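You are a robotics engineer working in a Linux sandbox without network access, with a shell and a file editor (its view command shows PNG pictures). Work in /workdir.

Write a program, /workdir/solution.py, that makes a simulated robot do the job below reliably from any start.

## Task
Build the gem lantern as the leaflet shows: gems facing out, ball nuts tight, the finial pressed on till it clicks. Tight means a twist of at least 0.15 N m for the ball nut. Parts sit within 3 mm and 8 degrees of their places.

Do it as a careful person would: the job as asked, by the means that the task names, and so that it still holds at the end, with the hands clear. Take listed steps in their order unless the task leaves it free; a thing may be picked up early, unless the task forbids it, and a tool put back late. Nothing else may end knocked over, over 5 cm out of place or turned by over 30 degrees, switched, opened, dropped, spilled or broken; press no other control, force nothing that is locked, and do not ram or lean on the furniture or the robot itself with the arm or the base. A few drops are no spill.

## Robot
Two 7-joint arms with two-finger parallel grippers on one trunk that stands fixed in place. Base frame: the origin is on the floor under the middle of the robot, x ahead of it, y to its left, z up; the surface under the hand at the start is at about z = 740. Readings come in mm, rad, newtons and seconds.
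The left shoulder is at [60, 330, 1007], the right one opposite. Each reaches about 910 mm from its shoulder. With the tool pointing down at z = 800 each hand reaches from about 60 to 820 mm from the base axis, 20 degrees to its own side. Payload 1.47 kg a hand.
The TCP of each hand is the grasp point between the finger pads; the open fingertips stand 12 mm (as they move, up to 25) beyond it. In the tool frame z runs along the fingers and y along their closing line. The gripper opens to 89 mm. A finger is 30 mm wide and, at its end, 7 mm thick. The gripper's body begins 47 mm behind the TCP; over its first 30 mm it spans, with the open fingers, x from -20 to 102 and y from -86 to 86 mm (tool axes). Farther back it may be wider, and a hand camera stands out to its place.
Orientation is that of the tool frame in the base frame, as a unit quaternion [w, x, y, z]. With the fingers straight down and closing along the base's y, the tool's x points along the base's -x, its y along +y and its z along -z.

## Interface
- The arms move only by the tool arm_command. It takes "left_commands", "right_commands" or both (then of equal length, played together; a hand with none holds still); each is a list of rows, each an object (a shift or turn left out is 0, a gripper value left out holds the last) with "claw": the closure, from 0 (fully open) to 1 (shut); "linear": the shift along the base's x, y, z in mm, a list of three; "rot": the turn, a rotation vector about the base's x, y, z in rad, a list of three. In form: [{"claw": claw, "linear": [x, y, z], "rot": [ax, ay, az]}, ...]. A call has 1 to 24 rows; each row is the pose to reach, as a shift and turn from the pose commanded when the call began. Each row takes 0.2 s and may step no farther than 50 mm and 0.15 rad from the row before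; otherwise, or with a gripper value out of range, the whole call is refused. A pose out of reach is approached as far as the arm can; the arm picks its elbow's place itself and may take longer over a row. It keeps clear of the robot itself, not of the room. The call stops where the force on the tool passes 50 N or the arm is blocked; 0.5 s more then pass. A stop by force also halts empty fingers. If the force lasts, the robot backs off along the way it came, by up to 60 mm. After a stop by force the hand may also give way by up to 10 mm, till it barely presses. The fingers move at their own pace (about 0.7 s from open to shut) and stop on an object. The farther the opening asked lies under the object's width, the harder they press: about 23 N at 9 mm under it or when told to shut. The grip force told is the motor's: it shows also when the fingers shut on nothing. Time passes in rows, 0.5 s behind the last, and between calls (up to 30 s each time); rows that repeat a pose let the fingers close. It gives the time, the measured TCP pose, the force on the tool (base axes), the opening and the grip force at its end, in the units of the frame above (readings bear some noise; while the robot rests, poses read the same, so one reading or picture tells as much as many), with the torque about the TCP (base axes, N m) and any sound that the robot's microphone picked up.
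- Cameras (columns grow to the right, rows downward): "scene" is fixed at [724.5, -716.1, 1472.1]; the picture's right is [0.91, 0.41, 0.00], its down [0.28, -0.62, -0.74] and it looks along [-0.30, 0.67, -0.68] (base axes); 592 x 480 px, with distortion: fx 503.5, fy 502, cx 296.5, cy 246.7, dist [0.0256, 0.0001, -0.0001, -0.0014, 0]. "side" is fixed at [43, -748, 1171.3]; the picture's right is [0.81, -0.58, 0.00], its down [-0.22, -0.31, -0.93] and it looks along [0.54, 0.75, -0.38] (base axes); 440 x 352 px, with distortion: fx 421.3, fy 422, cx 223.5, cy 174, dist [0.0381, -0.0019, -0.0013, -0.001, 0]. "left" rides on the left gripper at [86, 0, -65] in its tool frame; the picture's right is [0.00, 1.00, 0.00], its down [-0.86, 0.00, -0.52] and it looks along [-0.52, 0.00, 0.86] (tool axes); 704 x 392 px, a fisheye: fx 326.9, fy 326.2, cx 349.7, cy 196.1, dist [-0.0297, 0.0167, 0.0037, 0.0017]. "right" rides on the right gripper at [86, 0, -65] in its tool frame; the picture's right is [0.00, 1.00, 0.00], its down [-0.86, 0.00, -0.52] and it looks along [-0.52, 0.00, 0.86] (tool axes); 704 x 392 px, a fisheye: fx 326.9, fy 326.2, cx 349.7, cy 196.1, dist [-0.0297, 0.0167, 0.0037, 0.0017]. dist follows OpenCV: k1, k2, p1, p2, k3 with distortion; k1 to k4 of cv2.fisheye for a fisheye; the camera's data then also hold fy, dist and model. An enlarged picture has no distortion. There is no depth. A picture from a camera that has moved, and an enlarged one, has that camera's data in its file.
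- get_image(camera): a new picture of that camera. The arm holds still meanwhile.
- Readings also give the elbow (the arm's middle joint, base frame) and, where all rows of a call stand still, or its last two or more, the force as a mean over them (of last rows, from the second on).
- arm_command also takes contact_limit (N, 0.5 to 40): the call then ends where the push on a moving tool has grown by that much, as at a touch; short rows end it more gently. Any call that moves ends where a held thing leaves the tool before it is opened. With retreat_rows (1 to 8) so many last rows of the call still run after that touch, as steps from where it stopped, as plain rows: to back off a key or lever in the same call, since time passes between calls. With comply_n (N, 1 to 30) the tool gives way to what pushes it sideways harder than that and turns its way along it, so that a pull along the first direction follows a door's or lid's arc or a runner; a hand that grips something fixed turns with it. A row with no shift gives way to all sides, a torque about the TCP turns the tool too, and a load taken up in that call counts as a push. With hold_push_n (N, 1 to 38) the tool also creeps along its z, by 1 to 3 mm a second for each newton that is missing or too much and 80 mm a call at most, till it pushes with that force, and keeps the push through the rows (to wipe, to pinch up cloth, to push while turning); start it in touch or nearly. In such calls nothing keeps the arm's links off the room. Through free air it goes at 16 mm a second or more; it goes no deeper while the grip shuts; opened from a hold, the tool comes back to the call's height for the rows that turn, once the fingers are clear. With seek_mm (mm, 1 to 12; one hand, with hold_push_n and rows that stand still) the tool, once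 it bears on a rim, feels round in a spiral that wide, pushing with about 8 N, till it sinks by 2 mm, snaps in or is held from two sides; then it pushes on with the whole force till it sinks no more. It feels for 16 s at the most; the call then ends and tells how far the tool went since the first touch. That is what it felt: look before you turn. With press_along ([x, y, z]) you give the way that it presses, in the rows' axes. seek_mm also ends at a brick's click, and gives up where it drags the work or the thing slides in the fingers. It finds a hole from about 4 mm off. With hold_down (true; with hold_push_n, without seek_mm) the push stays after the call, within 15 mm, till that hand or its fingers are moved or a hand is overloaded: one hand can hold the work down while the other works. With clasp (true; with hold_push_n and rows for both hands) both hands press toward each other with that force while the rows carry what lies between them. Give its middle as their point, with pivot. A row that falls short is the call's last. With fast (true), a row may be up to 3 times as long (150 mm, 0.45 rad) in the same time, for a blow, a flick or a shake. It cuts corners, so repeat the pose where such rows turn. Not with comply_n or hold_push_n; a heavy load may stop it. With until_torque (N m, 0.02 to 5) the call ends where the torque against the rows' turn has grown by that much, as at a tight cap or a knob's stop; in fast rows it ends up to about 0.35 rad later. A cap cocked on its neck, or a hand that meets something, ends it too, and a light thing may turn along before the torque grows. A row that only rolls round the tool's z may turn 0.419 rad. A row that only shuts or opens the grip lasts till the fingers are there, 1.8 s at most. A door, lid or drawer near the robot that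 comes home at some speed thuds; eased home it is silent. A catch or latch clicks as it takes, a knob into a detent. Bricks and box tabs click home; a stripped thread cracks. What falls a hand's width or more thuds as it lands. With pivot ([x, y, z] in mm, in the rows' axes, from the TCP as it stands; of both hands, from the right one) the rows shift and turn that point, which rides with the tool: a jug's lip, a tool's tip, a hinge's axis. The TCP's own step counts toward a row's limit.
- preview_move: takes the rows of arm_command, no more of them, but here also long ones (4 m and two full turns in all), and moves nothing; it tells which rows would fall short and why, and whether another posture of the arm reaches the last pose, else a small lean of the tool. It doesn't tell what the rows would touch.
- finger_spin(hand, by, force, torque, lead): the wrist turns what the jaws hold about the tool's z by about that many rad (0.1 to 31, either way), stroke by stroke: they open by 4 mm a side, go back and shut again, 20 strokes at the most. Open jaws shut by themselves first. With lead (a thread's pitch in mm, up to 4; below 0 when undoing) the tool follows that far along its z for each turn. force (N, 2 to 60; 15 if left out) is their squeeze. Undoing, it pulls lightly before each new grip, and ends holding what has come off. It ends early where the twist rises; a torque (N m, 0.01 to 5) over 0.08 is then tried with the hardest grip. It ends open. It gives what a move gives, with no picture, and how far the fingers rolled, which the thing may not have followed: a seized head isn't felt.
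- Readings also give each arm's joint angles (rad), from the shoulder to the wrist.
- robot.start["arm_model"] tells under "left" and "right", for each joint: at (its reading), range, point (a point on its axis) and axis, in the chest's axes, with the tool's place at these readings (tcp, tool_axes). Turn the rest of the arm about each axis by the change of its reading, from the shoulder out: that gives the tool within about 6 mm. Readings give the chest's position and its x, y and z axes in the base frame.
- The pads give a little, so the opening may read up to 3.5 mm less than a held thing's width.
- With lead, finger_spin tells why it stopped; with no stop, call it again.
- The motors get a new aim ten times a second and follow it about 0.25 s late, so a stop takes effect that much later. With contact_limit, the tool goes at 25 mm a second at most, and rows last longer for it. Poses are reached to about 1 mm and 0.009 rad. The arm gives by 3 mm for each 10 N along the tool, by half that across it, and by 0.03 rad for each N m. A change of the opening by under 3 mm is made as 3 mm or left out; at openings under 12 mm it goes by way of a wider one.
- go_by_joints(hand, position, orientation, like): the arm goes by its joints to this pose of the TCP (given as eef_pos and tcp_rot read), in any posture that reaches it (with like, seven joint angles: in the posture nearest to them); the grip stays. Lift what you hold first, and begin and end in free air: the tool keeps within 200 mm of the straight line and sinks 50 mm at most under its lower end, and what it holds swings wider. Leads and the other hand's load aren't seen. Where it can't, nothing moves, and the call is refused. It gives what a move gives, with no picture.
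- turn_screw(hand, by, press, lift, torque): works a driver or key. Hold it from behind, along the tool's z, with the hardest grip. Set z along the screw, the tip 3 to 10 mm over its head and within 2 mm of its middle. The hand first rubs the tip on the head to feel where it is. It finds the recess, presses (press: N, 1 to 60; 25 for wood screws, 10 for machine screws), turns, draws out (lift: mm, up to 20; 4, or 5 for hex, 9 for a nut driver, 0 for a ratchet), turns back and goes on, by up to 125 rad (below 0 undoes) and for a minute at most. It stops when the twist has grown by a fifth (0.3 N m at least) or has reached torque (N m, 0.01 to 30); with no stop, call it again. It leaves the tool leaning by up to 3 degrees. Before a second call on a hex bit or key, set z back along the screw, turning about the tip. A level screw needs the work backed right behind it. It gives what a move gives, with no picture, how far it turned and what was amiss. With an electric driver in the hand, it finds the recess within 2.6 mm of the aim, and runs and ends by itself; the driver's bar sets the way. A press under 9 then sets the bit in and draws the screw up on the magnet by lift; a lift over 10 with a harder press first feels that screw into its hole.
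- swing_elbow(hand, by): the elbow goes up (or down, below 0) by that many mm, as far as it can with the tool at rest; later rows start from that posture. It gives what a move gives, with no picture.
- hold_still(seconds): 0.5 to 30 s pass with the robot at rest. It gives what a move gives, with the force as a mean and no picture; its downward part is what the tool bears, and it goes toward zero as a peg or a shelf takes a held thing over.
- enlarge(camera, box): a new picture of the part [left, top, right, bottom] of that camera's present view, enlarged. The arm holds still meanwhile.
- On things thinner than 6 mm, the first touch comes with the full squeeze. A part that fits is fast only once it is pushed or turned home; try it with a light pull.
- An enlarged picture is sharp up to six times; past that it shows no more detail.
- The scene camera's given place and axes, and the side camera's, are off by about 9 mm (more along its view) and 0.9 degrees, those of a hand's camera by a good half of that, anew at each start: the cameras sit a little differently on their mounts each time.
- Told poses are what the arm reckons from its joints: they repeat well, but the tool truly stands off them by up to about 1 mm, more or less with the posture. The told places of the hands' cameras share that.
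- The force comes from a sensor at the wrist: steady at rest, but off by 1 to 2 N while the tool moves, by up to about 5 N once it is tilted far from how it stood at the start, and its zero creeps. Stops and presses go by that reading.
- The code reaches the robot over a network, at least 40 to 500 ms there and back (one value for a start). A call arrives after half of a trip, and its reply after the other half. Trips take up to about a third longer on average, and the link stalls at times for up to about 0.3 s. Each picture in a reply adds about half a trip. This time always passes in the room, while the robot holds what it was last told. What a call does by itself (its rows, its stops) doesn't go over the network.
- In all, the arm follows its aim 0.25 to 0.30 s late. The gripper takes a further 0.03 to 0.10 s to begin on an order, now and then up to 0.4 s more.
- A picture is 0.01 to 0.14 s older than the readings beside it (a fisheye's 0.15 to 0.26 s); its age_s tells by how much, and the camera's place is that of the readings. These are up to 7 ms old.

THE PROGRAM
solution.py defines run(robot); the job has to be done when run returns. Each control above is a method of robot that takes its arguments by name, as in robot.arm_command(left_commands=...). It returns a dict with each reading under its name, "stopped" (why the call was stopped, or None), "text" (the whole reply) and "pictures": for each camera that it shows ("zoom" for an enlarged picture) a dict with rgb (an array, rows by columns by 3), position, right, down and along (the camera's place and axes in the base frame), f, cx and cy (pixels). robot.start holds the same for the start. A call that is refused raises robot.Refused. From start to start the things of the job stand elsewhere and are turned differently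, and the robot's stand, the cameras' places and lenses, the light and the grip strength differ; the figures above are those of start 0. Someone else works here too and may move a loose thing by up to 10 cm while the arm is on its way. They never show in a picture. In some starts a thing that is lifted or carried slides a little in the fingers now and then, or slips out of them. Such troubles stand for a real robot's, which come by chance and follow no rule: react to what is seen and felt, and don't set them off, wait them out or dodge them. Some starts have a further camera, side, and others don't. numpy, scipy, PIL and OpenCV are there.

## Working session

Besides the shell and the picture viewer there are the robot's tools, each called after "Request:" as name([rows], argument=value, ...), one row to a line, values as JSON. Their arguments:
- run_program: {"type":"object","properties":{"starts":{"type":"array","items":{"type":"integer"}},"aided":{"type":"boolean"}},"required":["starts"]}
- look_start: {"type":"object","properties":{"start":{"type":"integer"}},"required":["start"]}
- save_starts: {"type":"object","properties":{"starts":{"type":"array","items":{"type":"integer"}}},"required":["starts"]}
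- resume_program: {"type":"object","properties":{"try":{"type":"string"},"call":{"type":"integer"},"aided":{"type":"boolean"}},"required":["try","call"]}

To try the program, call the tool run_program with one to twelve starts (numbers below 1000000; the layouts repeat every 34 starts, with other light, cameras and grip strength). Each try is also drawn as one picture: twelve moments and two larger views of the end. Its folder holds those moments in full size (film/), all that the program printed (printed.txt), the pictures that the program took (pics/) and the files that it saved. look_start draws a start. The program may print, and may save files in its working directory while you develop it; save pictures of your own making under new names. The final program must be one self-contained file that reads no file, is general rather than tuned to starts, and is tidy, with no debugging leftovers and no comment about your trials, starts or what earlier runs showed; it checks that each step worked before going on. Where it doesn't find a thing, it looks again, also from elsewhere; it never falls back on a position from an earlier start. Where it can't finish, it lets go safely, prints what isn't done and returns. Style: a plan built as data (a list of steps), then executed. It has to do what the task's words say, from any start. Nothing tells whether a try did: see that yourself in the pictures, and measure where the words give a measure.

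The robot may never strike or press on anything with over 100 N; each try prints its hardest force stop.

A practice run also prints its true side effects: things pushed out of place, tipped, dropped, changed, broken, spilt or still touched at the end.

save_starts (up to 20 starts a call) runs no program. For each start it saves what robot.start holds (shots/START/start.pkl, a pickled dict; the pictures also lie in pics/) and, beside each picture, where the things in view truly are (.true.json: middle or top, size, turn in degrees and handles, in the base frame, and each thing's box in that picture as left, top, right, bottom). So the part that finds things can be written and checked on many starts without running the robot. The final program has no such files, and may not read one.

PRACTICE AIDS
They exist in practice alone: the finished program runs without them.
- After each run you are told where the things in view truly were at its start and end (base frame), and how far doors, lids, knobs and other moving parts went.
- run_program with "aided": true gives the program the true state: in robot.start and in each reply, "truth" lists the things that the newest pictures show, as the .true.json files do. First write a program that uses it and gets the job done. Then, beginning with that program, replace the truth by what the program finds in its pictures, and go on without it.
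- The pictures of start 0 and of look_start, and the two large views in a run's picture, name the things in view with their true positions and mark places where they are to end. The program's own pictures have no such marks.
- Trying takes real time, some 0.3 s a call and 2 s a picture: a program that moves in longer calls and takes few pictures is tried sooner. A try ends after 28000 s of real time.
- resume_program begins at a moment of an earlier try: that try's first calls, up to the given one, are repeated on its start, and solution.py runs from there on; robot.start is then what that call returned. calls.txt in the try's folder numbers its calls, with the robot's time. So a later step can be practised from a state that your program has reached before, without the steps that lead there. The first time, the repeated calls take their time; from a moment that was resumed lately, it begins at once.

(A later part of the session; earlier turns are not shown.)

```bash
cd /workdir; cat src/e_grasp.py src/g_plan.py src/y_note.py
```

```text
# ---------------------------------------------------------------- choosing grasps

PITCHES = (0, 15, 30, 45, 55, -15, -35, -45)
CROWDING = {0: np.inf, 2: 3.0, 6: 0.7, 14: 0.0}
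WRIST = np.vstack([circle(radius, z) for radius in (80, 120) for z in (-225, -290)])


@dataclass
class Grasp:
    hand: Hand
    thing: Thing
    in_hand: np.ndarray
    width: float
    other_end: bool = False         # a part with like ends is to stand on what was its head
    cost: float = 0.0
    taken_at: np.ndarray = None

    @property
    def tool(self):
        return self.thing.frame @ (OTHER_END[self.thing.kind] if self.other_end else np.eye(4)) @ inverse(self.in_hand)

    @property
    def opening(self):
        return min(self.width + 16, FULL_OPENING)

    def rise(self, tool):
        """How far the open hand has to rise from this frame to be well clear of the thing."""
        tips = apply(tool, jaws(round(self.opening)).corners)[:, 2].min()
        return apply(tool @ self.in_hand, self.thing.kind.shape.corners)[:, 2].max() + 25 - tips

    @property
    def above(self):
        return self.hand.raised(self.tool, self.rise(self.tool))


def strain(hand, tool, rise):
    """How ill the arm can take a pose and rise from it; infinite if it cannot."""
    reach = min(hand.reach_left(tool) - 3, hand.reach_left(shift(z=rise) @ tool))
    if reach < 7 or lean(tool) < 120:
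        return np.inf
    twist = abs(hand.winding(tool) - 180)
    cost = 5 * np.exp(-reach / 20) + 2 * (twist / 148) ** 4 + (180 - lean(tool)) / 15
    return cost + sum(8 for balk in hand.balks if gap(tool, balk) < 200) if twist < 148 else np.inf


def crowding(room, tool, openings):
    """How near the hand comes to things. The wrist may stand out to any side, which matters once the tool leans."""
    cost = CROWDING[room.around(apply(tool, np.vstack([gripper(round(w)).skin for w in openings])))]
    return cost + 6 * (lean(tool) < 160 and not room.around(apply(tool, WRIST)))


def holds(kind, frame):
    """The ways to hold a part as it stands or lies: its frame in the tool's, and the grip."""
    upright, lowest = lean(frame) < 10, apply(frame, kind.shape.corners)[:, 2].min()
    for grip in GRIPS[kind]:
        point = apply(frame, [0, grip.off_middle, grip.height])
        room_below = grip.height - grip.floor if upright else np.clip(point[2] - lowest - 1.2, 0.8, 12)
        for way, pitch, off_centre in itertools.product(grip.ways, PITCHES, (12.5,) if upright else (12.5, 6)):
            closing = frame[:3, :3] @ unit(way)
            if abs(closing[2]) < (0.35 if grip.width > 70 else 0.12):
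                level = turn(z=heading(closing) - 90) @ turn(x=np.degrees(np.arcsin(closing[2])))
                sine, cosine = np.sin(np.radians(pitch)), np.cos(np.radians(pitch))
                depth = (room_below - abs(sine) * (15.25 - abs(off_centre * sine))) / cosine
                tool = shift(*point) @ level @ turn(y=pitch) @ DOWN @ shift(off_centre * sine, 0, depth - fingertip(grip.width))
                x, _, z = apply(inverse(tool) @ frame, kind.shape.corners).T
                if (depth > 1.5 or kind is PANE) and not np.any((z < -44) & (np.abs(x) < 30)):
                    yield inverse(tool) @ frame, grip


def grasps(hands, thing, room):
    """The grasps that the arms can take, best first."""
    found, kind = [], thing.kind
    ends = [thing.frame] + ([thing.frame @ OTHER_END[kind]] if kind in OTHER_END and lean(thing.frame) > 60 else [])
    for other_end, frame in enumerate(ends):
        for (in_hand, grip), hand in itertools.product(holds(kind, frame), hands):
            grasp = Grasp(hand, thing, in_hand, grip.width, bool(other_end))
            grasp.cost = strain(hand, grasp.tool, grasp.rise(grasp.tool))
            if grasp.cost < np.inf:
                grasp.cost += crowding(room, grasp.tool, (grip.width, grasp.opening))
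            if grasp.cost < np.inf:
                found.append(grasp)
    return sorted(found, key=lambda grasp: grasp.cost)


def best_setting(grasp, seat, scene, room):
    """The cost of the best way to set a part in a seat with this grasp, and its turn there."""
    hand, best, winding = grasp.hand, (np.inf, 0), grasp.hand.winding(grasp.tool)
    for spin in seat.spins:
        tool = scene.place(seat) @ turn(z=spin) @ inverse(grasp.in_hand)
        cost = strain(hand, tool, max(seat.hover, grasp.rise(tool) - 8)) if lean(tool) >= 120 else np.inf
        if cost < best[0]:
            cost += abs(hand.winding(tool) - winding) / 400
            cost += 0.6 * (1 - hand.side * tool[1, 0] + 0.3 * hand.side * tool[1, 2]) if seat.host else 0
        if cost < best[0]:
            best = min(best, (cost + crowding(room, tool, (grasp.width, grasp.width + 10)), spin))
    return best


def best_transfer(options, seat, scene, room):
    """Of these grasps, the one that takes its thing straight to a seat best, after its cost."""
    best = (np.inf, None)
    for grasp in options:
        if grasp.cost < best[0]:
            cost = grasp.cost + best_setting(grasp, seat, scene, room)[0]
            if cost < best[0]:
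                best = (cost, grasp)
    return best


def stopovers(thing, scene):
    """Seats on the bare table, in each way that a thing can rest there; a pane stands in the rack's free slots."""
    kind = thing.kind
    yield from scene.free_slots(thing)
    rests = kind.rests[-1:] if kind is FINIAL else [r for r in kind.rests[:2] if not (thing.upright and lean(r))]
    radius = norm(kind.shape.corners[:, :2]).max() if thing.upright else kind.shape.radius
    for spot, rest in itertools.product(itertools.islice(scene.free_spots(radius + 5), 4), rests):
        for yaw in (0, 90, 180, 270) if lean(rest) else (0,):
            yield Seat(kind, shift(*spot, TABLE + (6 if lean(rest) else 2)) @ turn(z=yaw) @ rest, host=None)


def best_stopover(options, scene, room, onward, limit=np.inf):
    """The best of these grasps to take their thing to a stopover, and the stopover, after the cost.

    onward gives the cost of going on with the thing as it stands there. Together they stay under limit.
    """
    best = (limit, None, None)
    for stopover in stopovers(options[0].thing, scene) if options else ():
        cost, grasp = best_transfer(options, stopover, scene, room)
        if cost < best[0]:
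            cost += onward(Thing(stopover.kind, scene.place(stopover), hue=grasp.thing.hue))
        if cost < best[0]:
            best = (cost, grasp, stopover)
    return best


def best_drag(hands, thing, scene):
    """The hand, the tool's first frame and the step to slide a thing toward the open table, with the fingers near shut."""
    room, clearance = Room(scene.cover(thing)), scene.clearance(thing)
    skin, half = apply(thing.frame, thing.kind.shape.skin), np.ptp(thing.corners[:, 2]) / 2

    def worth(step):
        way = skin + np.arange(1, 0, -15 / norm(step))[:, None, None] * step
        caught = (way[..., 2] + 6 < room.maps[0][cells(way)]).mean(1)
        there = thing.middle + step
        return min(clearance[cells(there)], 90) - 0.25 * norm(there[:2] - MIDDLE) - 0.1 * norm(step) - 900 * caught.max()

    for step in sorted(np.vstack([circle(length, 0) for length in (50, 90, 140)]), key=worth, reverse=True)[:30]:
        along, options = step / norm(step), []
        if thing.kind is PANE:
            spots = [thing.middle, *apply(thing.frame, [[x, 0, z] for x in (-24, 24) for z in (16, 47, 79)])]
        else:
            spots = [thing.middle - 14 * along + aside * unit(heading(step) + 90) for aside in (0, -7, 7)]
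        for spot, hand, yaw, pitch in itertools.product(spots, hands, range(0, 360, 20), PITCHES):
            tool = tool_frame(spot, yaw, pitch) @ shift(15 * np.sign(pitch), 0, -fingertip(8))
            cost = (norm(spot - thing.middle) - (spot - thing.middle) @ along) / 15
            for frame in (shift(*part * step) @ tool for part in (0, 1, 0.67, 0.33)):
                cost += strain(hand, frame, half + 25) / 4 if cost < np.inf else 0
                cost += crowding(room, frame, [8]) / 4 if cost < np.inf else 0
            options.append((cost, hand, tool))
        cost, hand, tool = min(options, key=lambda entry: entry[0])
        note("drag", thing.kind.name, thing.middle, step, worth(step), cost, hand.name, 180 - lean(tool), tool[:3, 3])
        if cost < np.inf:
            return hand, tool, step
    raise Trouble(f"the {thing.kind.name} lies out of reach")


def next_transfer(hands, seat, scene):
    """The grasp to go on with to fill a seat, and the stopover if the part cannot go there directly.

    A fallen part is first stood up again, in two turns if need be, also if it is only in the way.
    """
    def ready(thing):
        return thing.hue == seat.hue and (thing.upright or thing.kind is FINIAL)

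    def onward(thing, room):
        if ready(thing):
            return 2 + best_transfer(grasps(hands, thing, room), seat, scene, room)[0]
        return 30 + min((grasp.cost for grasp in grasps(hands, thing, room) if lean(grasp.tool) < 150), default=np.inf)

    held, choices = [hand.grasp for hand in hands if hand.grasp], []
    things = [thing for thing in scene.loose(seat.kind) if thing.hue == seat.hue or not thing.upright]
    astray = [thing for thing in things if norm((thing.frame - scene.place(seat))[:3, 3]) < 20]
    for thing in [held[0].thing] if held else astray or things:
        room = Room(scene.cover(thing))
        choices.append((held or grasps(hands, thing, room), room, ready(thing)))
    best = min(((*best_transfer(options, seat, scene, room), None) for options, room, direct in choices if direct),
               key=lambda entry: entry[0], default=(np.inf, None, None))
    if best[0] > (13 if seat.kind is FINIAL else 8):
        for options, room, _ in choices:
            found = best_stopover(options, scene, room, functools.partial(onward, room=room), best[0])
            best = found if found[1] else best
    note("plan", seat.kind.name, best[0], best[1] and (best[1].hand.name, best[1].width, round(180 - lean(best[1].tool))),
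         best[2] and (scene.place(best[2])[:2, 3].round(), round(lean(best[2].frame))))
    return best[1:]


# ---------------------------------------------------------------- the plan

SEATS = [Seat(HOLDER, shift(z=18), 5, 30, (BASE,)),
         Seat(CANDLE, shift(z=22.5), 27.5, 53, (HOLDER,)),
         *(Seat(POST, shift(x, y, 14), 114.3, 139, (BASE,)) for x, y in RODS),
         *(Seat(PANE, turn(z=side) @ shift(0, 44, 18), 96, 133, (POST,), hue)
           for side, hue in ((0, "pink"), (90, "teal"), (270, "teal"), (180, "pink"))),
         Seat(TOP, shift(z=114), 14.3, 39, (BASE, POST)),
         *(Seat(NUT, shift(x, y, 119), 9.3, 34, (BASE, TOP)) for x, y in RODS),
         Seat(DOME, shift(z=127), 6, 36, (TOP, NUT)),
         Seat(FINIAL, shift(z=162), 9, 34, (DOME,))]

FASTENINGS = {NUT: ("tighten", Builder.tighten), FINIAL: ("press home", Builder.press)}

PLAN = [("find the things", Builder.find_things, ()),
        ("bring the base within reach", Builder.fetch_base, ()),
        ("make room around the base", Builder.make_room, ()),
        *((f"{verb} a {seat.kind.name}", action, (seat,)) for seat in SEATS
          for verb, action in [("fit", Builder.fit_part), FASTENINGS.get(seat.kind, (None, None))] if action),
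        ("take the hands away", Builder.withdraw, ())]
TRIES = len(BEARINGS)


def carry_out(builder, action, arguments):
    """Does one step, trying again after a trouble; gives the last trouble if it stays undone."""
    for builder.attempt in range(TRIES):
        try:
            if builder.attempt:
                builder.recover()
            return action(builder, *arguments)
        except Trouble as trouble:
            note("TROUBLE", builder.hands[0].readings["t"], trouble)
            last = trouble
    return last


def run(robot):
    builder = Builder(robot)
    for k, (name, action, arguments) in enumerate(PLAN):
        trouble = carry_out(builder, action, arguments)
        if trouble:
            print(f"Could not {name}: {trouble}.")
            print("Not done:", "; ".join(step[0] for step in PLAN[k:-1]) or name)
            carry_out(builder, Builder.withdraw, ())
            return
    print("The lantern is built.")


NOTE = []
def note(*a):
    np.set_printoptions(precision=2, suppress=True, linewidth=200)
    NOTE.append(' '.join(str(round(float(v),2)) if isinstance(v,(float,np.floating)) else str(v) for v in a).replace('np.float64','').replace('np.float32',''))
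_DBG=[0]
def debug(sights,x):
    ims={}
    for s in sights:
        im=ims.setdefault(id(s.view),s.view.rgb[...,::-1].copy())
        for p in s.sample(x)[1]: cv2.circle(im,(int(round(p[0]*16)),int(round(p[1]*16))),12,(0,0,255),-1,cv2.LINE_AA,4)
    _DBG[0]+=1; NOTE[-1]+=' d%03d'%_DBG[0]
    cv2.imwrite('d%03d.jpg'%_DBG[0],np.hstack([cv2.resize(m,(704*m.shape[1]//m.shape[0],704)) for m in ims.values()]))
```

```bash
cd /workdir; sed -n 1,290p src/f_build.py
```

```text
# ---------------------------------------------------------------- building

HIGH = 1046.0
LOOKOUTS = np.array([(380, 400), (540, 420), (700, 380), (680, 120), (530, 110), (370, 110)])
LOOKOUT_SHIFTS = ((0, 0), (-45, -70), (-20, 60))
BEARINGS = (100, 65, 135, 85, 115)
WIDE = np.array([[x, y, 100] for x in (-80, 80) for y in (-64, 40)])
PECKS = [np.zeros(3), *circle(0.9, 0, sides=6), *circle(1.8, 0, sides=10)]
BUILT = Shape([block([-62, 62], [-62, 62], [0, 146])])
SLACK = {NUT: 7.8, FINIAL: 4, DOME: 1.8, POST: 2.3}


def swept(frames, points):
    frames = np.array(frames)
    return np.einsum("fij,pj->fpi", frames[:, :3, :3], points) + frames[:, None, :3, 3]


class Builder:
    def __init__(self, robot):
        readings = dict(robot.start)
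        self.hands = [Hand(robot, name, readings) for name in ("left", "right")]
        self.scene = Scene([hand.shoulder for hand in self.hands])
        self.shifts = itertools.cycle(LOOKOUT_SHIFTS)
        self.parallax = np.zeros(3)
        self.latest, self.attempt = None, 0

    @property
    def clicked(self):
        return any(sound in hand.heard for hand in self.hands for sound in ("snap", "click"))

    def other(self, hand):
        return self.hands[hand is self.hands[0]]

    # -------- getting about

    def route(self, hand, goal):
        """Goals that lead over the things to a goal, no higher than they have to."""
        points, load = gripper(round(hand.opening)).skin[::3], hand.grasp and hand.grasp.thing
        if load:
            part = apply(hand.grasp.in_hand, load.kind.shape.skin)
            points = np.vstack([points, part, part + [0, 0, 10]])
        room, start = Room(self.scene.cover(load)), hand.pose

        def raised(frame, level):
            return hand.raised(frame, level - frame[2, 3])

        def drawn_in(frame, by):
            return shift(*-by * unit(heading(frame[:3, 3] - hand.shoulder))) @ frame

        for margin, inward, level in itertools.product((14, 6), (0, 70, 140), np.arange(goal[2, 3], 1150, 20)):
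            goals = [raised(start, level), raised(goal, level)]
            if inward:
                goals[1:1] = [raised(drawn_in(start, inward), level), raised(drawn_in(goal, inward), level)]
            frames = hand.path(goals, 25, since=1)
            if room.around(swept(frames, points)) >= margin and min(map(hand.reach_left, frames)) > 3:
                return [*goals, goal]
        raise Trouble(f"no free way for the {hand.name} hand")

    def travel(self, hand, goal):
        """Takes the working hand to a goal; the idle one gives way if it has to."""
        if hand.wound and hand.miss(goal) > 200:
            self.park(hand)
        goals, idle = self.route(hand, goal), self.other(hand)
        frames, corners = hand.path(goals), gripper(round(FULL_OPENING)).corners
        apart = cKDTree(apply(idle.pose, corners)).query(swept(frames, corners))[0].min()
        if apart < 90 or min((frame[1, 3] - idle.pose[1, 3]) * hand.side for frame in frames) < 60:
            self.park(idle)
        hand.move(*goals)

    def park(self, hand):
        goal = tool_frame([330, 520 * hand.side, HIGH], 180)
        if norm(goal[:3, 3] - hand.pose[:3, 3]) > 10:
            hand.move(*self.route(hand, goal))
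        if hand.wound:
            hand.unwind()

    def watch(self, hand, seat):
        """Puts the idle hand where its camera sees a seat from the side, and a pane there not edge on."""
        if hand.wound:
            self.park(hand)
        room, place, options = Room(self.scene.cover()), self.scene.place(seat), []
        host = self.scene.host(seat).frame
        busy = cKDTree(apply(self.other(hand).pose, gripper(round(FULL_OPENING)).skin))
        for bearing, distance in itertools.product(hand.side * np.arange(60, 141, 10), (350, 390)):
            eye = host[:3, 3] + distance * unit(bearing) + [0, 0, 330]
            tool = tool_frame(eye, bearing + 180, -28) @ shift(*-CAMERA[:3, 3])
            slant = abs(wrap(bearing - heading(host[:3, 0]), 90))
            cost = strain(hand, tool, 0) + crowding(room, tool, [FULL_OPENING]) + distance / 100
            cost += 20 * (busy.query(apply(tool, gripper(round(FULL_OPENING)).corners))[0].min() < 70)
            cost += 5 * (seat.kind is PANE and abs(wrap(heading((tool - place)[:3, 3]) - heading(place[:3, 0]), 180)) < 22)
            cost += abs(abs(bearing) - BEARINGS[self.attempt]) / 25 + abs(slant - 27) / 15
            options.append((cost, len(options), tool))
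        tool = min(options)[2]
        if norm(tool[:3, 3] - hand.pose[:3, 3]) > 30 or norm(tool[:3, 0] - hand.pose[:3, 0]) > 0.1:
            hand.move(*self.route(hand, tool))
        if hand.opening < 80:
            hand.open_to(FULL_OPENING)

    # -------- looking

    def survey(self):
        """Looks for the lost things from above, each time from other places."""
        views, lookouts = [], LOOKOUTS + next(self.shifts)
        for hand in self.hands:
            self.park(hand)
        for hand in [hand for hand in self.hands if not hand.grasp]:
            own = []
            hand.open_to(FULL_OPENING)
            for x, y in lookouts:
                hand.move(tool_frame([x, y * hand.side, HIGH], 180, 15))
                hand.settle()
                if hand.calibrated or hand.calibrate():
                    own.append(hand.look(apply(hand.pose @ CAMERA, WIDE)))
            self.park(hand)
            if not own:
                raise Trouble(f"the {hand.name} camera does not show its fingers clearly")
            hand.learn_table(own)
            views += own
        self.scene.update(views)

    def locate(self, hand, thing, span, views=()):
        """Measures a thing from close by, also in earlier views; it counts as lost if it is not there."""
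        hand.settle()
        views = [*views, hand.look(thing.corners)]
        frame, share = self.scene.measure(thing, views, span, level=1.5 * (span < 5))
        note("see", thing.kind.name, hand.name, frame[:3, 3], (frame - thing.frame)[:3, 3], lean(frame), share)
        debug([Sighting(view, thing.kind.shape, lambda x: frame, self.scene.cover(thing)) for view in views[-1:]], None)
        if share < 0.45:
            self.scene.lose(thing)
            raise Trouble(f"the {thing.kind.name} is no longer where it was")
        self.scene.put(thing, frame)

    def look_from_side(self, grasp):
        """A view of a thing from beside the way to it; of a standing pane from where its gems should be."""
        hand, thing, room = grasp.hand, grasp.thing, Room(self.scene.cover())
        ways = [thing.frame[:3, 1]] if thing.kind is PANE and thing.upright else [grasp.tool[:3, 1], -grasp.tool[:3, 1]]
        for rise, aside, way in itertools.product((25, 70, 120), (85, 65, 45), ways):
            goal = hand.raised(shift(*aside * unit(heading(way))) @ grasp.above, rise)
            if hand.reach_left(goal) > 6 and crowding(room, goal, [hand.opening]) < 1:
                self.travel(hand, goal)
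                hand.settle()
                return hand.look(thing.corners)
        raise Trouble(f"the {thing.kind.name} cannot be seen from the side")

    def examine(self, thing):
        """Sees from close by how a thing rests."""
        room = Room(self.scene.cover(thing))
        options = (grasp for rise in (0, 15, 50, 110)
                   for grasp in grasps(self.hands, Thing(thing.kind, shift(z=rise) @ thing.frame), room))
        grasp = next(options, None)
        if not grasp:
            return self.drag(thing)
        hand, grasp.in_hand, grasp.thing = grasp.hand, inverse(grasp.tool) @ thing.frame, thing
        grasp.other_end = False
        hand.open_to(FULL_OPENING)
        side = self.look_from_side(grasp)
        self.travel(hand, grasp.above)
        hand.settle()
        views = [side, hand.look(thing.corners)]
        self.scene.lose(thing)
        self.scene.recognise(thing, views)
        note("examined", thing.middle, lean(thing.frame))
        debug([Sighting(view, thing.kind.shape, lambda x: thing.frame, self.scene.cover(thing)) for view in views], None)
        if thing.lost:
            raise Trouble(f"the {thing.kind.name} is no longer where it was")

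    def align(self, hand, seat, spin, close):
        """Measures the held part against the seat's host with both cameras; gives the tool's seated frame."""
        grasp, host, witness = hand.grasp, self.scene.host(seat), self.other(hand)
        part, target = grasp.thing, self.scene.place(seat) @ turn(z=spin)
        mouth = apply(target, [0, 0, seat.depth])
        kinds = seat.mates if close else (*seat.mates, BASE, TOP, *[NUT] * (seat.kind is not NUT))
        guides = [thing for thing in [host, *self.scene.riders(host)] if thing.kind in kinds and thing is not part]
        points = np.vstack([apply(hand.pose @ grasp.in_hand, part.kind.shape.corners), *(t.corners for t in [host, *guides])])
        if close:
            across = apply(target, part.kind.shape.corners)[:, :2] - mouth[:2]
            points = mouth + np.array([[*(xy + 14 * xy / norm(xy)), z] for xy in across for z in (-22, 32)])
        hand.settle()
        own, side = hand.look(points), witness.look(points)
        side.cover.append((gripper(round(hand.opening)), own.tool))
        pivot, pads = shift(*mouth), shift(z=fingertip(hand.opening) - 12)

        def amiss(x):
            return shift(*x[0:3]) @ pivot @ turn(*x[3:6]) @ inverse(pivot)

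        def in_hand(x):
            return pads @ nudge(x[6:12]) @ inverse(pads) @ grasp.in_hand

        def sightings(thing, place):
            cover = self.scene.cover(thing, part) + [(part.kind.shape, own.tool @ grasp.in_hand)] * (thing is not part)
            return [Sighting(view, thing.kind.shape, place, cover, camera, thing.kind.shade, 600 if close else 300)
                    for view, camera in ((own, None), (side, lambda x: shift(*x[12:15]) @ side.frame))]

        held = sightings(part, lambda x: own.tool @ in_hand(x))
        fixed = [sightings(t, lambda x, t=t: amiss(x) @ t.frame) for t in guides]
        by_own, by_side = [pair[0] for pair in fixed], [pair[1] for pair in fixed]
        x, tilt = np.zeros(15), 0.1 if seat.kind is NUT else 3
        twist = 2 if seat.kind.period in (30, 90) or seat.host is PANE_RACK else 0
        if close:
            x[12:15] = self.parallax
            spread = [1, 1, 1, 0, 0, 0.1, 0.5, 0.2, 0.5, 0.1, 0.1 * tilt, 0.1 * twist, 1, 1, 1]
        else:
            across = 12 + int(abs(side.frame[1, 0]) > abs(side.frame[0, 0]))
            starts = (x, search(by_own, x, (0, 5, 0.8), (1, 5, 0.8)))
            x, _ = max((fit(by_own, start, [3, 3, 0, 0, 0, 2] + [0] * 9) for start in starts), key=lambda entry: entry[1])
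            x = search(by_side, x, (across, 8, 0.8), (14, 8, 0.8))
            x, _ = fit(by_side, x, [0] * 12 + [3, 3, 3])
            x = search(held, x, (6, 10, 0.8), (8, 14, 0.8), (10, 4 * tilt, 1.5))
            spread = [3, 3, 3, 0.2, 0.2, 2, 3, 0.5, 3, 0.3, tilt, twist, 3, 3, 3]
        x, _ = fit(held + by_own + by_side, x, spread)
        shares = [fit(group, x, [1e-3] * 15, (0.4,))[1] for group in (held, held[1:], by_own, by_side)]
        note(" close" if close else " align", x, np.array(shares))
        debug(held + by_own + by_side, x)
        if not close and shares[3] < 0.35:
            self.scene.lose(host)
            raise Trouble(f"the {host.kind.name} is no longer where it was")
        if shares[0] < (0.55 if close else 0.42):
            raise Trouble(f"the {part.kind.name} is not seen where the fingers should hold it")
        grasp.in_hand, self.parallax = in_hand(x), x[12:15]
        if not close:
            self.scene.put(host, shift(*x[:2]) @ pivot @ turn(z=x[5]) @ inverse(pivot) @ host.frame)
        return amiss(x) @ target @ inverse(own.tool @ grasp.in_hand) @ hand.pose

    # -------- handling

    def reach_for(self, grasp):
        """Brings the open fingers round a thing, by eye."""
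        hand, thing = grasp.hand, grasp.thing
        hand.open_to(grasp.opening)
        views = [self.look_from_side(grasp)] if thing.kind is PANE or not thing.upright else []
        self.travel(hand, grasp.above)
        self.locate(hand, thing, 10, views)
        if thing.kind is PANE and thing.upright and self.scene.turn_gems(thing, views[0]):
            raise Trouble("the pane's gems are on its other side")
        hand.move(shift(z=-15) @ grasp.above)
        if hand.feel(shift(z=3) @ grasp.tool, 5, 4):
            hand.move(grasp.above)
            thing.vague = not thing.on
            raise Trouble(f"the fingers met something on their way to the {thing.kind.name}")
        self.locate(hand, thing, 3, views)
        if thing.kind is PANE and not thing.upright:
            hand.move(shift(z=3) @ grasp.tool)
            hand.feel(shift(z=-3) @ grasp.tool, 2, 0.7)
        else:
            hand.move(grasp.tool)

    def take(self, grasp):
        hand, thing = grasp.hand, grasp.thing
        self.reach_for(grasp)
        hand.open_to(grasp.width - 10)
        note(" grip", hand.opening, hand.force, hand.readings[hand.name + "_grasp_force"], 180 - lean(hand.pose))
        if not -4 < hand.opening - grasp.width < 2.5:
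            hand.open_to(grasp.opening)
            thing.vague = not thing.on
            raise Trouble(f"the fingers did not close on the {thing.kind.name}")
        thing.frame, grasp.other_end, grasp.taken_at = grasp.tool @ grasp.in_hand, False, hand.pose
        hand.grasp = self.latest = grasp

    def drag(self, thing):
        """Slides a thing toward the open table, with the fingertips on it or just behind it."""
        hand, tool, step = best_drag(self.hands, thing, self.scene)
        half = np.ptp(thing.corners[:, 2]) / 2
        hand.open_to(8)
        self.travel(hand, shift(z=half + 25) @ tool)
        hand.feel(shift(z=-half - 6) @ tool, 3, 2)
        bearing_down = {"hold_push_n": 6, "press_along": [0, 0, -1]} if thing.kind is PANE else {}
        hand.feel(shift(*step) @ hand.pose, 15, 3, **bearing_down)
        hand.move(hand.raised(hand.pose, 40))
        self.scene.carry(thing, shift(*(hand.pose - tool)[:2, 3] / 2) @ thing.frame, None)
        self.scene.lose(thing)
        self.survey()

    def let_go(self, hand):
        """Opens the hand and lifts it off the part."""
        grasp, hand.grasp = hand.grasp, None
        hand.open_to(hand.opening + 12)
        hand.move(hand.raised(hand.pose, grasp.rise(hand.pose)))

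    def set_down(self, hand, seat):
        """Puts the held part on the table."""
        grasp = hand.grasp
        _, spin = best_setting(grasp, seat, self.scene, Room(self.scene.cover(grasp.thing)))
        frame = shift(z=TABLE - apply(seat.frame, seat.kind.shape.corners)[:, 2].min()) @ seat.frame @ turn(z=spin)
        seated = frame @ inverse(grasp.in_hand)
        self.travel(hand, shift(z=seat.hover) @ seated)
        if not hand.feel(shift(z=-6) @ seated, 3, 1.5) or hand.pose[2, 3] > seated[2, 3] + 15:
            raise Trouble(f"the {seat.kind.name} did not come to rest on the table")
        note(" set", seat.kind.name, (hand.pose - seated)[:3, 3])
```

```bash
cd /workdir; sed -n 290,530p src/f_build.py; cat src/z_rec.py src/x_slip.py
```

```text
        note(" set", seat.kind.name, (hand.pose - seated)[:3, 3])
        self.scene.carry(grasp.thing, frame, None)
        self.let_go(hand)
        grasp.thing.vague = True

    def fetch(self, seat):
        """Gives the hand that holds the part for a seat, in a grasp that takes it there."""
        for _ in range(12):
            grasp, stopover = next_transfer(self.hands, seat, self.scene)
            unracked = [thing for thing in self.scene.loose(seat.kind) if not thing.on]
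            if not grasp and (not unracked or any(hand.grasp for hand in self.hands)):
                break
            thing = grasp.thing if grasp else min(unracked, key=lambda thing: thing.upright)
            if thing.vague:
                self.examine(thing)
            elif not grasp:
                self.drag(thing)
            else:
                if not grasp.hand.grasp:
                    self.take(grasp)
                if not stopover:
                    return grasp.hand
                (self.insert if stopover.host else self.set_down)(grasp.hand, stopover)
        raise Trouble(f"no {seat.kind.name} can be taken to its place")

    def approach(self, hand, seat, spin):
        """Brings the held part just over its seat, by eye; gives the tool's seated frame."""
        grasp, hover, corners = hand.grasp, shift(z=seat.hover), seat.kind.shape.corners
        place = self.scene.place(seat) @ turn(z=spin)
        self.travel(hand, hover @ place @ inverse(grasp.in_hand))
        self.scene.carry(grasp.thing, place, self.scene.host(seat))
        self.watch(self.other(hand), seat)
        for _ in range(3):
            seated = self.align(hand, seat, spin, close=False)
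            miss = apply(hover @ seated @ grasp.in_hand, corners) - apply(hand.pose @ grasp.in_hand, corners)
            hand.move(hover @ seated)
            if norm(miss).max() < 4:
                break
        if hand.feel(shift(z=seat.depth + 8) @ seated, 4, 4):
            raise Trouble(f"the {seat.kind.name} met something above its place")
        return self.align(hand, seat, spin, close=True)

    def lead_in(self, hand, seat, seated):
        """Sets one corner of a pane in its groove and slides it home there, so the other finds room."""
        in_hand = hand.grasp.in_hand
        for x, z, tilt in ((-1.5, 6, 4), (-1.5, -0.8, 4), (1.3, -0.8, 4), (1.0, -5, 0), (0, -9, 0)):
            met = hand.feel(seated @ in_hand @ shift(x, 0, seat.depth + z) @ turn(y=tilt) @ inverse(in_hand), 4, 1)
            if met:
                note("  lead met", x, z, hand.force)
            if met and x < 1.2:
                return

    def lower(self, hand, seat, seated):
        """Feels the part down into its seat, trying beside the spot wherever it bears on a rim."""
        levels = {seat.depth + 4: 2, seat.depth + 1.5: 1, max(seat.depth - 4, 0): 0.7, 7: 4, -4: 0.7}
        for k, aside in enumerate(PECKS):
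            line, height = shift(*aside) @ seated, hand.pose[2, 3] - seated[2, 3]
            if k:
                hand.move(shift(z=2.5) @ hand.pose, shift(z=height + 2) @ line)
            for level, step in sorted(levels.items(), reverse=True):
                if level < height and hand.feel(shift(z=level) @ line, 5, step):
                    hand.move(shift(z=-1.5) @ hand.pose)
                    break
            note("  down", seat.kind.name, aside[:2], (hand.pose - seated)[:3, 3], hand.force)
            if hand.pose[2, 3] < seated[2, 3] + SLACK.get(seat.kind, 3):
                return
            if hand.pose[2, 3] > seated[2, 3] + seat.depth + 4:
                break
        raise Trouble(f"the {seat.kind.name} did not go in")

    def insert(self, hand, seat):
        """Puts the held part in a seat on a host."""
        part = hand.grasp.thing
        _, spin = best_setting(hand.grasp, seat, self.scene, Room(self.scene.cover(part)))
        seated = self.approach(hand, seat, spin)
        if seat.kind is PANE:
            self.lead_in(hand, seat, seated)
        self.lower(hand, seat, seated)
        if seat.kind in (NUT, FINIAL):
            part.frame = shift(z=hand.pose[2, 3] - seated[2, 3]) @ part.frame
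        self.let_go(hand)

    # -------- steps

    def find_things(self):
        for hand in self.hands:
            hand.move(shift(z=max(0, HIGH - hand.pose[2, 3])) @ hand.pose)
        for _ in LOOKOUT_SHIFTS:
            self.survey()
            if not self.scene.missing():
                return
        raise Trouble("not found: " + ", ".join(self.scene.missing()))

    def fetch_base(self):
        """Draws the base in a little, if the arm at the racks does not reach over all of it."""
        base, racks = self.scene.base, self.scene.loose(PANE_RACK)
        hand = min(self.hands, key=lambda hand: norm(hand.shoulder - racks[0].middle))
        stations = np.vstack([square(44, 180), circle(44, 229, sides=4)])

        def reach(step):
            return min(hand.reach_left(tool_frame(point + step, 0)) for point in apply(base.frame, stations))

        if reach(0) > 25:
            return
        room, options = Room(self.scene.cover(base)), []
        plinth = apply(base.frame, Shape(BASE.shape.solids[:1]).skin) + [0, 0, 4]
        for length, way in itertools.product(range(6, 160, 8), range(0, 360, 10)):
            step = length * unit(way)
            margins = [room.around(plinth + part * step) for part in np.arange(1, 0, -20 / length)]
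            if min(margins) >= 6:
                worth = 3 * min(reach(step), 40) + 2 * margins[0] - length
                options.append((reach(step) < 10, -worth, length, way))
        *_, length, way = min(options)
        note("base", reach(0), length, way, reach(length * unit(way)))
        seat = Seat(BASE, shift(*length * unit(way)) @ base.frame, host=None)
        _, grasp = best_transfer(grasps(self.hands, base, room), seat, self.scene, room)
        if not grasp:
            raise Trouble("the base is out of reach")
        self.take(grasp)
        hand, there = grasp.hand, shift(*length * unit(way)) @ grasp.tool
        hand.move(shift(z=6) @ grasp.tool, shift(z=6) @ there, shift(z=-1) @ there, step=6)
        self.scene.carry(base, there @ grasp.in_hand, None)
        self.let_go(hand)
        self.locate(hand, base, 10)

    def make_room(self):
        """Moves the things aside that the fingers could not get at beside the built lantern."""
        scene = self.scene
        for thing in [thing for kind in (NUT, DOME, FINIAL) for thing in scene.loose(kind)]:
            built = Room([*scene.cover(thing), (BUILT, scene.base.frame)])

            def hardship(trial):
                return min((grasp.cost for grasp in grasps(self.hands, trial, built)), default=np.inf)

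            if norm(thing.middle - scene.base.middle) < 220 and hardship(thing) == np.inf:
                room = Room(scene.cover(thing))
                _, grasp, stopover = best_stopover(grasps(self.hands, thing, room), scene, room, hardship)
                note("room", thing.kind.name, thing.middle, stopover and stopover.frame[:2, 3])
                if grasp:
                    self.take(grasp)
                    self.set_down(grasp.hand, stopover)

    def fit_part(self, seat):
        """Sets a part in its seat, unless it has come to be there, and sees that it is."""
        if self.latest and self.latest.hand.grasp or not self.scene.occupant(seat):
            hand = self.fetch(seat)
            for each in self.hands:
                each.heard = ""
            self.insert(hand, seat)
        else:
            self.travel(self.latest.hand, self.latest.above)
        part = self.latest.thing
        meant = shift(*(self.scene.place(seat) - part.frame)[:2, 3]) @ part.frame
        self.locate(self.latest.hand, part, 3)
        if norm(part.middle - apply(meant, part.kind.shape.middle)) > 4.5:
            part.on = None
            raise Trouble(f"the {part.kind.name} is not in its place")
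        part.frame = meant

    def upright_grasp(self, seat):
        """The best grasp from straight above on the part in a seat; an empty seat is filled first."""
        if not self.scene.occupant(seat) or self.latest.hand.grasp:
            self.fit_part(seat)
        part = self.scene.occupant(seat)
        options = [g for g in grasps(self.hands, part, Room(self.scene.cover(part))) if lean(g.tool) > 175]
        if not options:
            raise Trouble(f"the {seat.kind.name} is out of reach")
        return min(options, key=lambda g: g.cost + 0.5 * (g.hand is not self.latest.hand)
                   + 0.3 * norm(g.tool[:3, 0] - g.hand.pose[:3, 0]))

    def tighten(self, seat):
        """Runs a nut down its rod till the twist rises, and sees that it lies on the top."""
        grasp = self.upright_grasp(seat)
        hand, nut, tight = grasp.hand, grasp.thing, False
        for _ in range(6):
            self.reach_for(grasp)
            reply = hand.call("finger_spin", hand=hand.name, by=15, force=15, torque=0.21, lead=0.8)
            note("spin", reply["text"].split("chest axes")[1].split("\n", 1)[-1].replace("\n", " | "))
            hand.move(grasp.above)
            if tight := "rose to the torque" in reply["text"]:
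                break
        self.locate(hand, nut, 4)
        place = self.scene.place(seat)
        note(" nut z", (nut.frame - place)[:3, 3])
        if not tight or nut.frame[2, 3] > place[2, 3] + 3:
            raise Trouble("the nut is not tight on the top")
        nut.frame = place

    def press(self, seat):
        """Takes the finial from above and pushes it down, a little harder each time, till it is heard to click."""
        grasp = self.upright_grasp(seat)
        hand = grasp.hand
        if not self.clicked:
            self.take(grasp)
            rest, start = hand.force, hand.pose
            for _ in range(14):
                push = hand.force - rest
                note("press", push, (hand.pose - start)[:3, 3], hand.heard[:6], hand.opening)
                if self.clicked or push[2] > 34 or hand.pose[2, 3] < start[2, 3] - 9:
                    break
                hand.command([{"linear": [0.25 * push[0], 0.25 * push[1], -3]}] * 2)
            self.let_go(hand)
        else:
            self.travel(hand, grasp.above)
        self.locate(hand, grasp.thing, 3)
        if not self.clicked:
            raise Trouble("the finial does not click")

    def withdraw(self):
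        """Parks the hands; what one still holds goes back to where it was taken."""
        for hand in self.hands:
            if hand.grasp and not hand.slipped:
                self.travel(hand, hand.raised(hand.grasp.taken_at, 50))
                hand.feel(hand.grasp.taken_at, 3, 2)
                self.let_go(hand)
            hand.grasp = None
        for hand in self.hands:
            self.park(hand)

    def recover(self):
        """Gets ready for another try after a trouble."""
        for hand in self.hands:
            if hand.slipped:
                thing, hand.grasp = hand.grasp.thing, None
                if norm(way := hand.pose[:2, 3] - thing.middle[:2]) > 60:
                    self.scene.carry(thing, shift(*way) @ thing.frame, None)
                self.scene.lose(thing)
        if self.attempt == 2:
            held = [hand.grasp.thing for hand in self.hands if hand.grasp]
            for thing in self.scene.things:
                if thing.kind in GRIPS and not thing.on and thing not in (self.scene.base, *held):
                    self.scene.lose(thing)
        for hand in sorted(self.hands, key=lambda hand: hand.pose[2, 3], reverse=True):
            self.park(hand)
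        if self.scene.missing():
            self.survey()


import pickle as _pickle, time as _time, base64 as _b64, zlib as _zlib, traceback as _tb
class _Rec:
    def __init__(s,robot):
        s._r=robot; s.start=robot.start; s.Refused=robot.Refused; s.log=[('start',{},s._strip(robot.start))]
    def _strip(s,r):
        r=dict(r); r['pictures']={c:{k:(v if k!='rgb' else v.shape) for k,v in p.items()} for c,p in (r.get('pictures') or {}).items()}; return r
    def __getattr__(s,name):
        def f(**kw):
            try: r=getattr(s._r,name)(**kw)
            except s._r.Refused as e: s.log.append((name,kw,str(e))); raise
            s.log.append((name,kw,s._strip(r))); return r
        return f
def _state(b):
    T=b.scene.things; g=lambda q:q and (b.hands.index(q.hand),T.index(q.thing),q.in_hand.copy(),q.width)
    return dict(things=[(t.kind.name,t.frame.copy(),T.index(t.on) if t.on else None,t.lost,t.hue) for t in T],vague=[t.vague for t in T],bare=np.packbits(b.scene.bare),
        hands=[(h.mount.copy(),h.table.copy(),g(h.grasp)) for h in b.hands],parallax=b.parallax.copy(),latest=g(b.latest))
def _restore(b,st):
    T=b.scene.things; g=lambda q:q and Grasp(b.hands[q[0]],T[q[1]],q[2],q[3])
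    for t,(n,f,on,lost,hue) in zip(T,st['things']): t.frame=f.copy(); t.on=None if on is None else T[on]; t.lost=lost; t.hue=hue
    for t,v in zip(T,st.get('vague') or [t.kind is FINIAL and not t.on for t in T]): t.vague=v
    b.scene.bare=np.unpackbits(st['bare'])[:b.scene.bare.size].reshape(b.scene.bare.shape)
    for h,(m,tb,q) in zip(b.hands,st['hands']): h.mount=m; h.table[:]=tb; h.calibrated=True; h.grasp=g(q)
    b.parallax=st['parallax']; b.latest=g(st.get('latest'))
_run=run; _carry=carry_out; _STEPS=[]; _RESUME=None; _FIRST=0
def carry_out(builder,action,arguments):
    _STEPS.append((len(builder.hands[0].robot.log)-1,_state(builder),_FIRST+len(_STEPS))); note('STEP',_STEPS[-1][2],_STEPS[-1][0],action.__name__,round(_time.process_time()))
    return _carry(builder,action,arguments)
def run(robot):
    global _FIRST
    r=_Rec(robot)
    if _RESUME:
        _FIRST,last,start,st=_pickle.loads(_zlib.decompress(_b64.b64decode(_RESUME)))
        r.start={**start,**robot.start,'pictures':{c:dict(p,rgb=np.zeros(p['rgb'],np.uint8)) for c,p in start['pictures'].items()}}
        r.log[0]=('start',{},r._strip(r.start))
        PLAN[:]=PLAN[_FIRST:last]; init=Builder.__init__
        def again(b,robot): init(b,robot); _restore(b,st)
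        Builder.__init__=again
    try: _run(r)
    except Exception: note('CRASH',_tb.format_exc()); raise
    finally:
        _pickle.dump(r.log,open('rec.pkl','wb')); _pickle.dump(_STEPS,open('steps.pkl','wb'))
        if 'NOTE' in globals(): open('notes.txt','w').write('\n'.join(NOTE)+'\n')

import random as _rnd
_take=Builder.take; _command=Hand.command; _TODO={}
def _take2(self,grasp):
    _take(self,grasp)
    r=_TODO.setdefault('rng',_rnd.Random(str(self.hands[0].robot.start['left_eef_pos'])))
    if id(grasp.thing) not in _TODO and not any(t.vague or t.kind is PANE and not t.upright for t in self.scene.things if t.kind is grasp.thing.kind and t is not grasp.thing):
        _TODO[id(grasp.thing)]=1
        if r.random()<_ODDS.get(grasp.thing.kind,0): grasp.hand.drop_in=r.randint(1,3) if r.random()<_EARLY else r.randint(5,17)
def _command2(self,rows,**o):
    n=getattr(self,'drop_in',None)
    if n is None or not self.grasp or o or 'linear' not in rows[0]: return _command(self,rows,**o)
    if n>=len(rows) and len(rows)==22: self.drop_in=n-22; return _command(self,rows)
    n=min(n,len(rows)-1); self.drop_in=None; w=self.grasp.width
    rows=(rows+[rows[-1]]*3)[:n+3]; rows=[dict(r) for r in rows][:24]; rows[n]['claw']=max(0,1-(w+10)/88.8)
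    _command(self,rows); note('DROP',self.grasp.thing.kind.name,n,self.pose[:3,3])
    self.open_to(w-10)
    raise Trouble('dev drop did not come off')
Builder.take=_take2; Hand.command=_command2
```

```bash
cd /workdir; ls runs | tail -12; cut -c1-220 runs/034_start253/notes.txt | grep -v '^drag' | sed -n 14,90p
```

```text
033_start255
033_start259
033_start263
033_start268
034_start242
034_start245
034_start249
034_start253
034_start256
034_start260
034_start264
034_start269
nut [((0.91), (0.89), [630.0, 11.0], 0)]
STEP 1 54 fetch_base 40
base -15.39 62 150 41.3
see base left [693.3  141.22 740.  ] [-1.06  0.24  0.  ] 0.0 0.82 d001
see base left [693.22 141.68 740.05] [-0.08  0.46  0.05] 0.0 0.9 d002
 grip 51.3 [-0.6 -0.5 -0.1] 26.2 0.36
see base left [639.98 172.34 740.05] [ 0.45 -0.34  0.  ] 0.0 0.84 d003
STEP 2 71 make_room 44
STEP 3 71 fit_part 46
plan holder 1.21 ('left', 44, 0) None
see holder left [513.05 157.6  740.  ] [-8.24 -8.18  0.  ] 0.0 0.28 d004
TROUBLE 149.7 the holder is no longer where it was
holder [((0.36), (0.36), [366.0, -165.0], 90), ((0.16), (0.41), [815.0, 40.0], 0), ((0.29), (0.41), [799.0, 32.0], 90), ((0.18), (0.41), [808.0, 29.0], 90), ((0.3), (0.41), [820.0, 24.0], 90), ((0.16), (0.41), [832.0, 31
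plan holder inf None None
TROUBLE 212.4 no holder can be taken to its place
top [((0.89), 0.6, [511.0, -43.0], 0), ((0.89), (0.83), [511.0, -43.0], 0)]
dome [((0.92), 0.6, [417.0, -208.0], 0), ((0.28), (0.82), [542.0, 105.0], 90), ((0.29), (0.7), [409.0, -206.0], 90), ((0.3), (0.69), [532.0, 113.0], 142), ((0.3), (0.69), [532.0, 114.0], 142), ((0.4), (0.69), [524.0, 119
holder [((0.84), (0.93), [526.0, 113.0], 180), ((0.8), (0.93), [526.0, 113.0], 0), ((0.36), (0.84), [515.0, 107.0], 90)]
candle [((0.92), 0.6, [592.0, -242.0], 0), ((0.92), (0.93), [592.0, -242.0], 0)]
finial [((0.65), 0.6, [667.0, -92.0], 90), ((0.66), (0.91), [667.0, -92.0], 90), ((0.63), (0.87), [667.0, -92.0], 90)]
nut [((0.94), 0.6, [570.0, -322.0], 0), ((0.92), (0.95), [834.0, -90.0], 0), ((0.67), (0.95), [834.0, -90.0], 180), ((0.94), (0.94), [729.0, -201.0], 0), ((0.94), (0.93), [570.0, -322.0], 0), ((0.64), (0.93), [728.0, -20
nut [((0.92), 0.6, [834.0, -90.0], 0), ((0.92), (0.95), [834.0, -90.0], 0), ((0.67), (0.95), [834.0, -90.0], 180), ((0.94), (0.93), [570.0, -322.0], 0), ((0.7), (0.92), [569.0, -322.0], 180), ((0.55), (0.89), [839.0, -77
nut [((0.94), (0.93), [570.0, -322.0], 0), ((0.7), (0.92), [569.0, -322.0], 180), ((0.84), (0.89), [630.0, 11.0], 0), ((0.7), (0.88), [628.0, 12.0], 180)]
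nut [((0.89), 0.6, [630.0, 11.0], 0), ((0.84), (0.89), [630.0, 11.0], 0), ((0.7), (0.88), [628.0, 12.0], 180), ((0.56), (0.79), [631.0, 26.0], 90)]
plan holder 38.42 ('left', 44, 55) (array([470.,  68.]), 90)
rests holder [(180, (1.0)), (0, (0.98)), (90, (0.56)), (90, (0.61)), (90, (0.58)), (90, (0.51)), (90, (0.56)), (90, (0.65)), (90, (0.56)), (90, (0.54)), (180, (1.0))]
examined [526.82 114.2  756.  ] 0.0 d005
plan holder 1.26 ('left', 44, 0) None
see holder left [527.17 114.12 740.  ] [ 0.35 -0.08  0.  ] 0.0 0.99 d006
see holder left [527.13 114.39 740.25] [-0.04  0.27  0.25] 0.0 0.99 d007
 grip 43.2 [-0.1  0.1  0.4] 24.2 0.16
DROP holder 1 [526.7 115.1 904.2]
TROUBLE 334.4 the holder slipped out of the fingers
holder [((0.58), 0.6, [535.0, 120.0], 0), ((0.72), (0.93), [535.0, 121.0], 180), ((0.72), (0.92), [535.0, 121.0], 0), ((0.38), (0.86), [525.0, 122.0], 90)]
plan holder 38.6 ('left', 44, 55) (array([460.,  66.]), 90)
rests holder [(180, (1.0)), (0, (0.98)), (90, (0.6)), (90, (0.63)), (90, (0.55)), (90, (0.5)), (90, (0.55)), (90, (0.66)), (90, (0.58)), (90, (0.56)), (180, (1.0))]
examined [534.27 121.62 756.  ] 0.0 d008
plan holder 1.91 ('left', 44, 0) None
see holder left [534.51 121.91 740.  ] [0.24 0.29 0.  ] 0.0 0.98 d009
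see holder left [534.25 122.34 740.24] [-0.26  0.44  0.24] 0.0 1.0 d010
 grip 42.8 [-0.2  0.2  0. ] 22.1 0.26
 align [-0.28  0.76 -0.03  0.09 -0.12  0.01  0.33  0.14 -0.7  -0.12  0.4   0.    0.95  1.2  -0.6 ] [0.79 0.78 0.8  0.9 ] d011
 close [-0.16  0.12 -0.06  0.    0.    0.05  0.04 -0.04 -0.04  0.02 -0.05  0.    0.84  1.   -0.3 ] [0.93 0.87 0.94 0.95] d012
  down holder [0. 0.] [ 0.69 -0.13  0.27] [-1.2  0.2  2.4]
see holder left [640.32 173.42 758.55] [0.62 0.32 0.5 ] 0.0 0.99 d013
STEP 4 263 fit_part 189
plan candle 7.83 ('left', 36, 30) None
rests candle [(0, (0.96)), (0, (0.96)), (90, (0.22)), (90, (0.19)), (90, (0.26)), (90, (0.2)), (90, (0.19)), (90, (0.19)), (90, (0.22)), (90, (0.26))]
examined [ 592.44 -241.76  778.5 ] 0.0 d014
plan candle 7.82 ('left', 36, 30) None
see candle left [ 592.49 -241.43  740.  ] [0.05 0.32 0.  ] 0.0 0.99 d015
see candle left [ 592.48 -241.23  740.77] [-0.01  0.2   0.77] 0.0 0.99 d016
 grip 35.7 [-1.2 -0.4  0.4] 23.9 30.11
DROP candle 11 [617.6   0.3 895.4]
TROUBLE 529.2 the candle slipped out of the fingers
candle [((0.74), (0.84), [550.0, -98.0], 90), ((0.25), (0.7), [557.0, -107.0], 0), ((0.28), (0.68), [572.0, -132.0], 0)]
plan candle 9.43 ('right', 36, 35) (array([572.,  60.]), 0)
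rests candle [(90, (0.69)), (0, (0.18)), (90, (0.69)), (90, (0.2)), (90, (0.13)), (90, (0.12)), (90, (0.43)), (90, (0.14)), (90, (0.18)), (90, (0.19))]
examined [ 574.25 -127.43  758.  ] 90.0 d017
plan candle 9.44 ('right', 36, 35) (array([572.,  60.]), 0)
see candle right [550.32 -97.9  758.  ] [ 0.1  -0.56  0.  ] 90.0 0.77 d018
see candle right [550.38 -97.9  758.  ] [ 0.06  0.01 -0.  ] 90.0 0.77 d019
 grip 36.0 [-0.2 -0.1  0. ] 22.3 34.74
TROUBLE 665.9 the candle did not come to rest on the table
top [((0.86), 0.6, [507.0, -40.0], 0), ((0.86), (0.88), [507.0, -40.0], 0)]
dome [((0.8), 0.6, [418.0, -210.0], 0), ((0.45), (0.58), [410.0, -200.0], 90), ((0.32), (0.54), [412.0, -199.0], 142), ((0.81), (0.53), [418.0, -210.0], 0)]
finial [((0.65), 0.6, [667.0, -92.0], 90), ((0.66), (0.92), [667.0, -92.0], 90), ((0.66), (0.9), [667.0, -92.0], 90)]
nut [((0.72), (0.94), [631.0, 12.0], 180), ((0.82), (0.94), [631.0, 12.0], 0), ((0.62), (0.89), [644.0, 16.0], 90), ((0.51), (0.87), [827.0, -81.0], 90)]
nut [((0.9), 0.6, [833.0, -90.0], 0), ((0.51), (0.87), [827.0, -81.0], 90), ((0.64), (0.77), [833.0, -90.0], 180), ((0.93), (0.77), [833.0, -90.0], 0)]
nut []
nut []
plan candle 9.44 ('right', 36, 35) (array([574.,  60.]), 0)
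TROUBLE 740.0 the candle did not come to rest on the table
nut [((0.87), (0.83), [737.0, -214.0], 90), ((0.87), (0.77), [731.0, -202.0], 0), ((0.73), (0.76), [731.0, -202.0], 180)]
nut [((0.2), (0.3), [391.0, 2.0], 90)]
plan candle 9.44 ('right', 36, 35) (array([574.,  60.]), 0)
TROUBLE 802.0 the candle did not come to rest on the table
```

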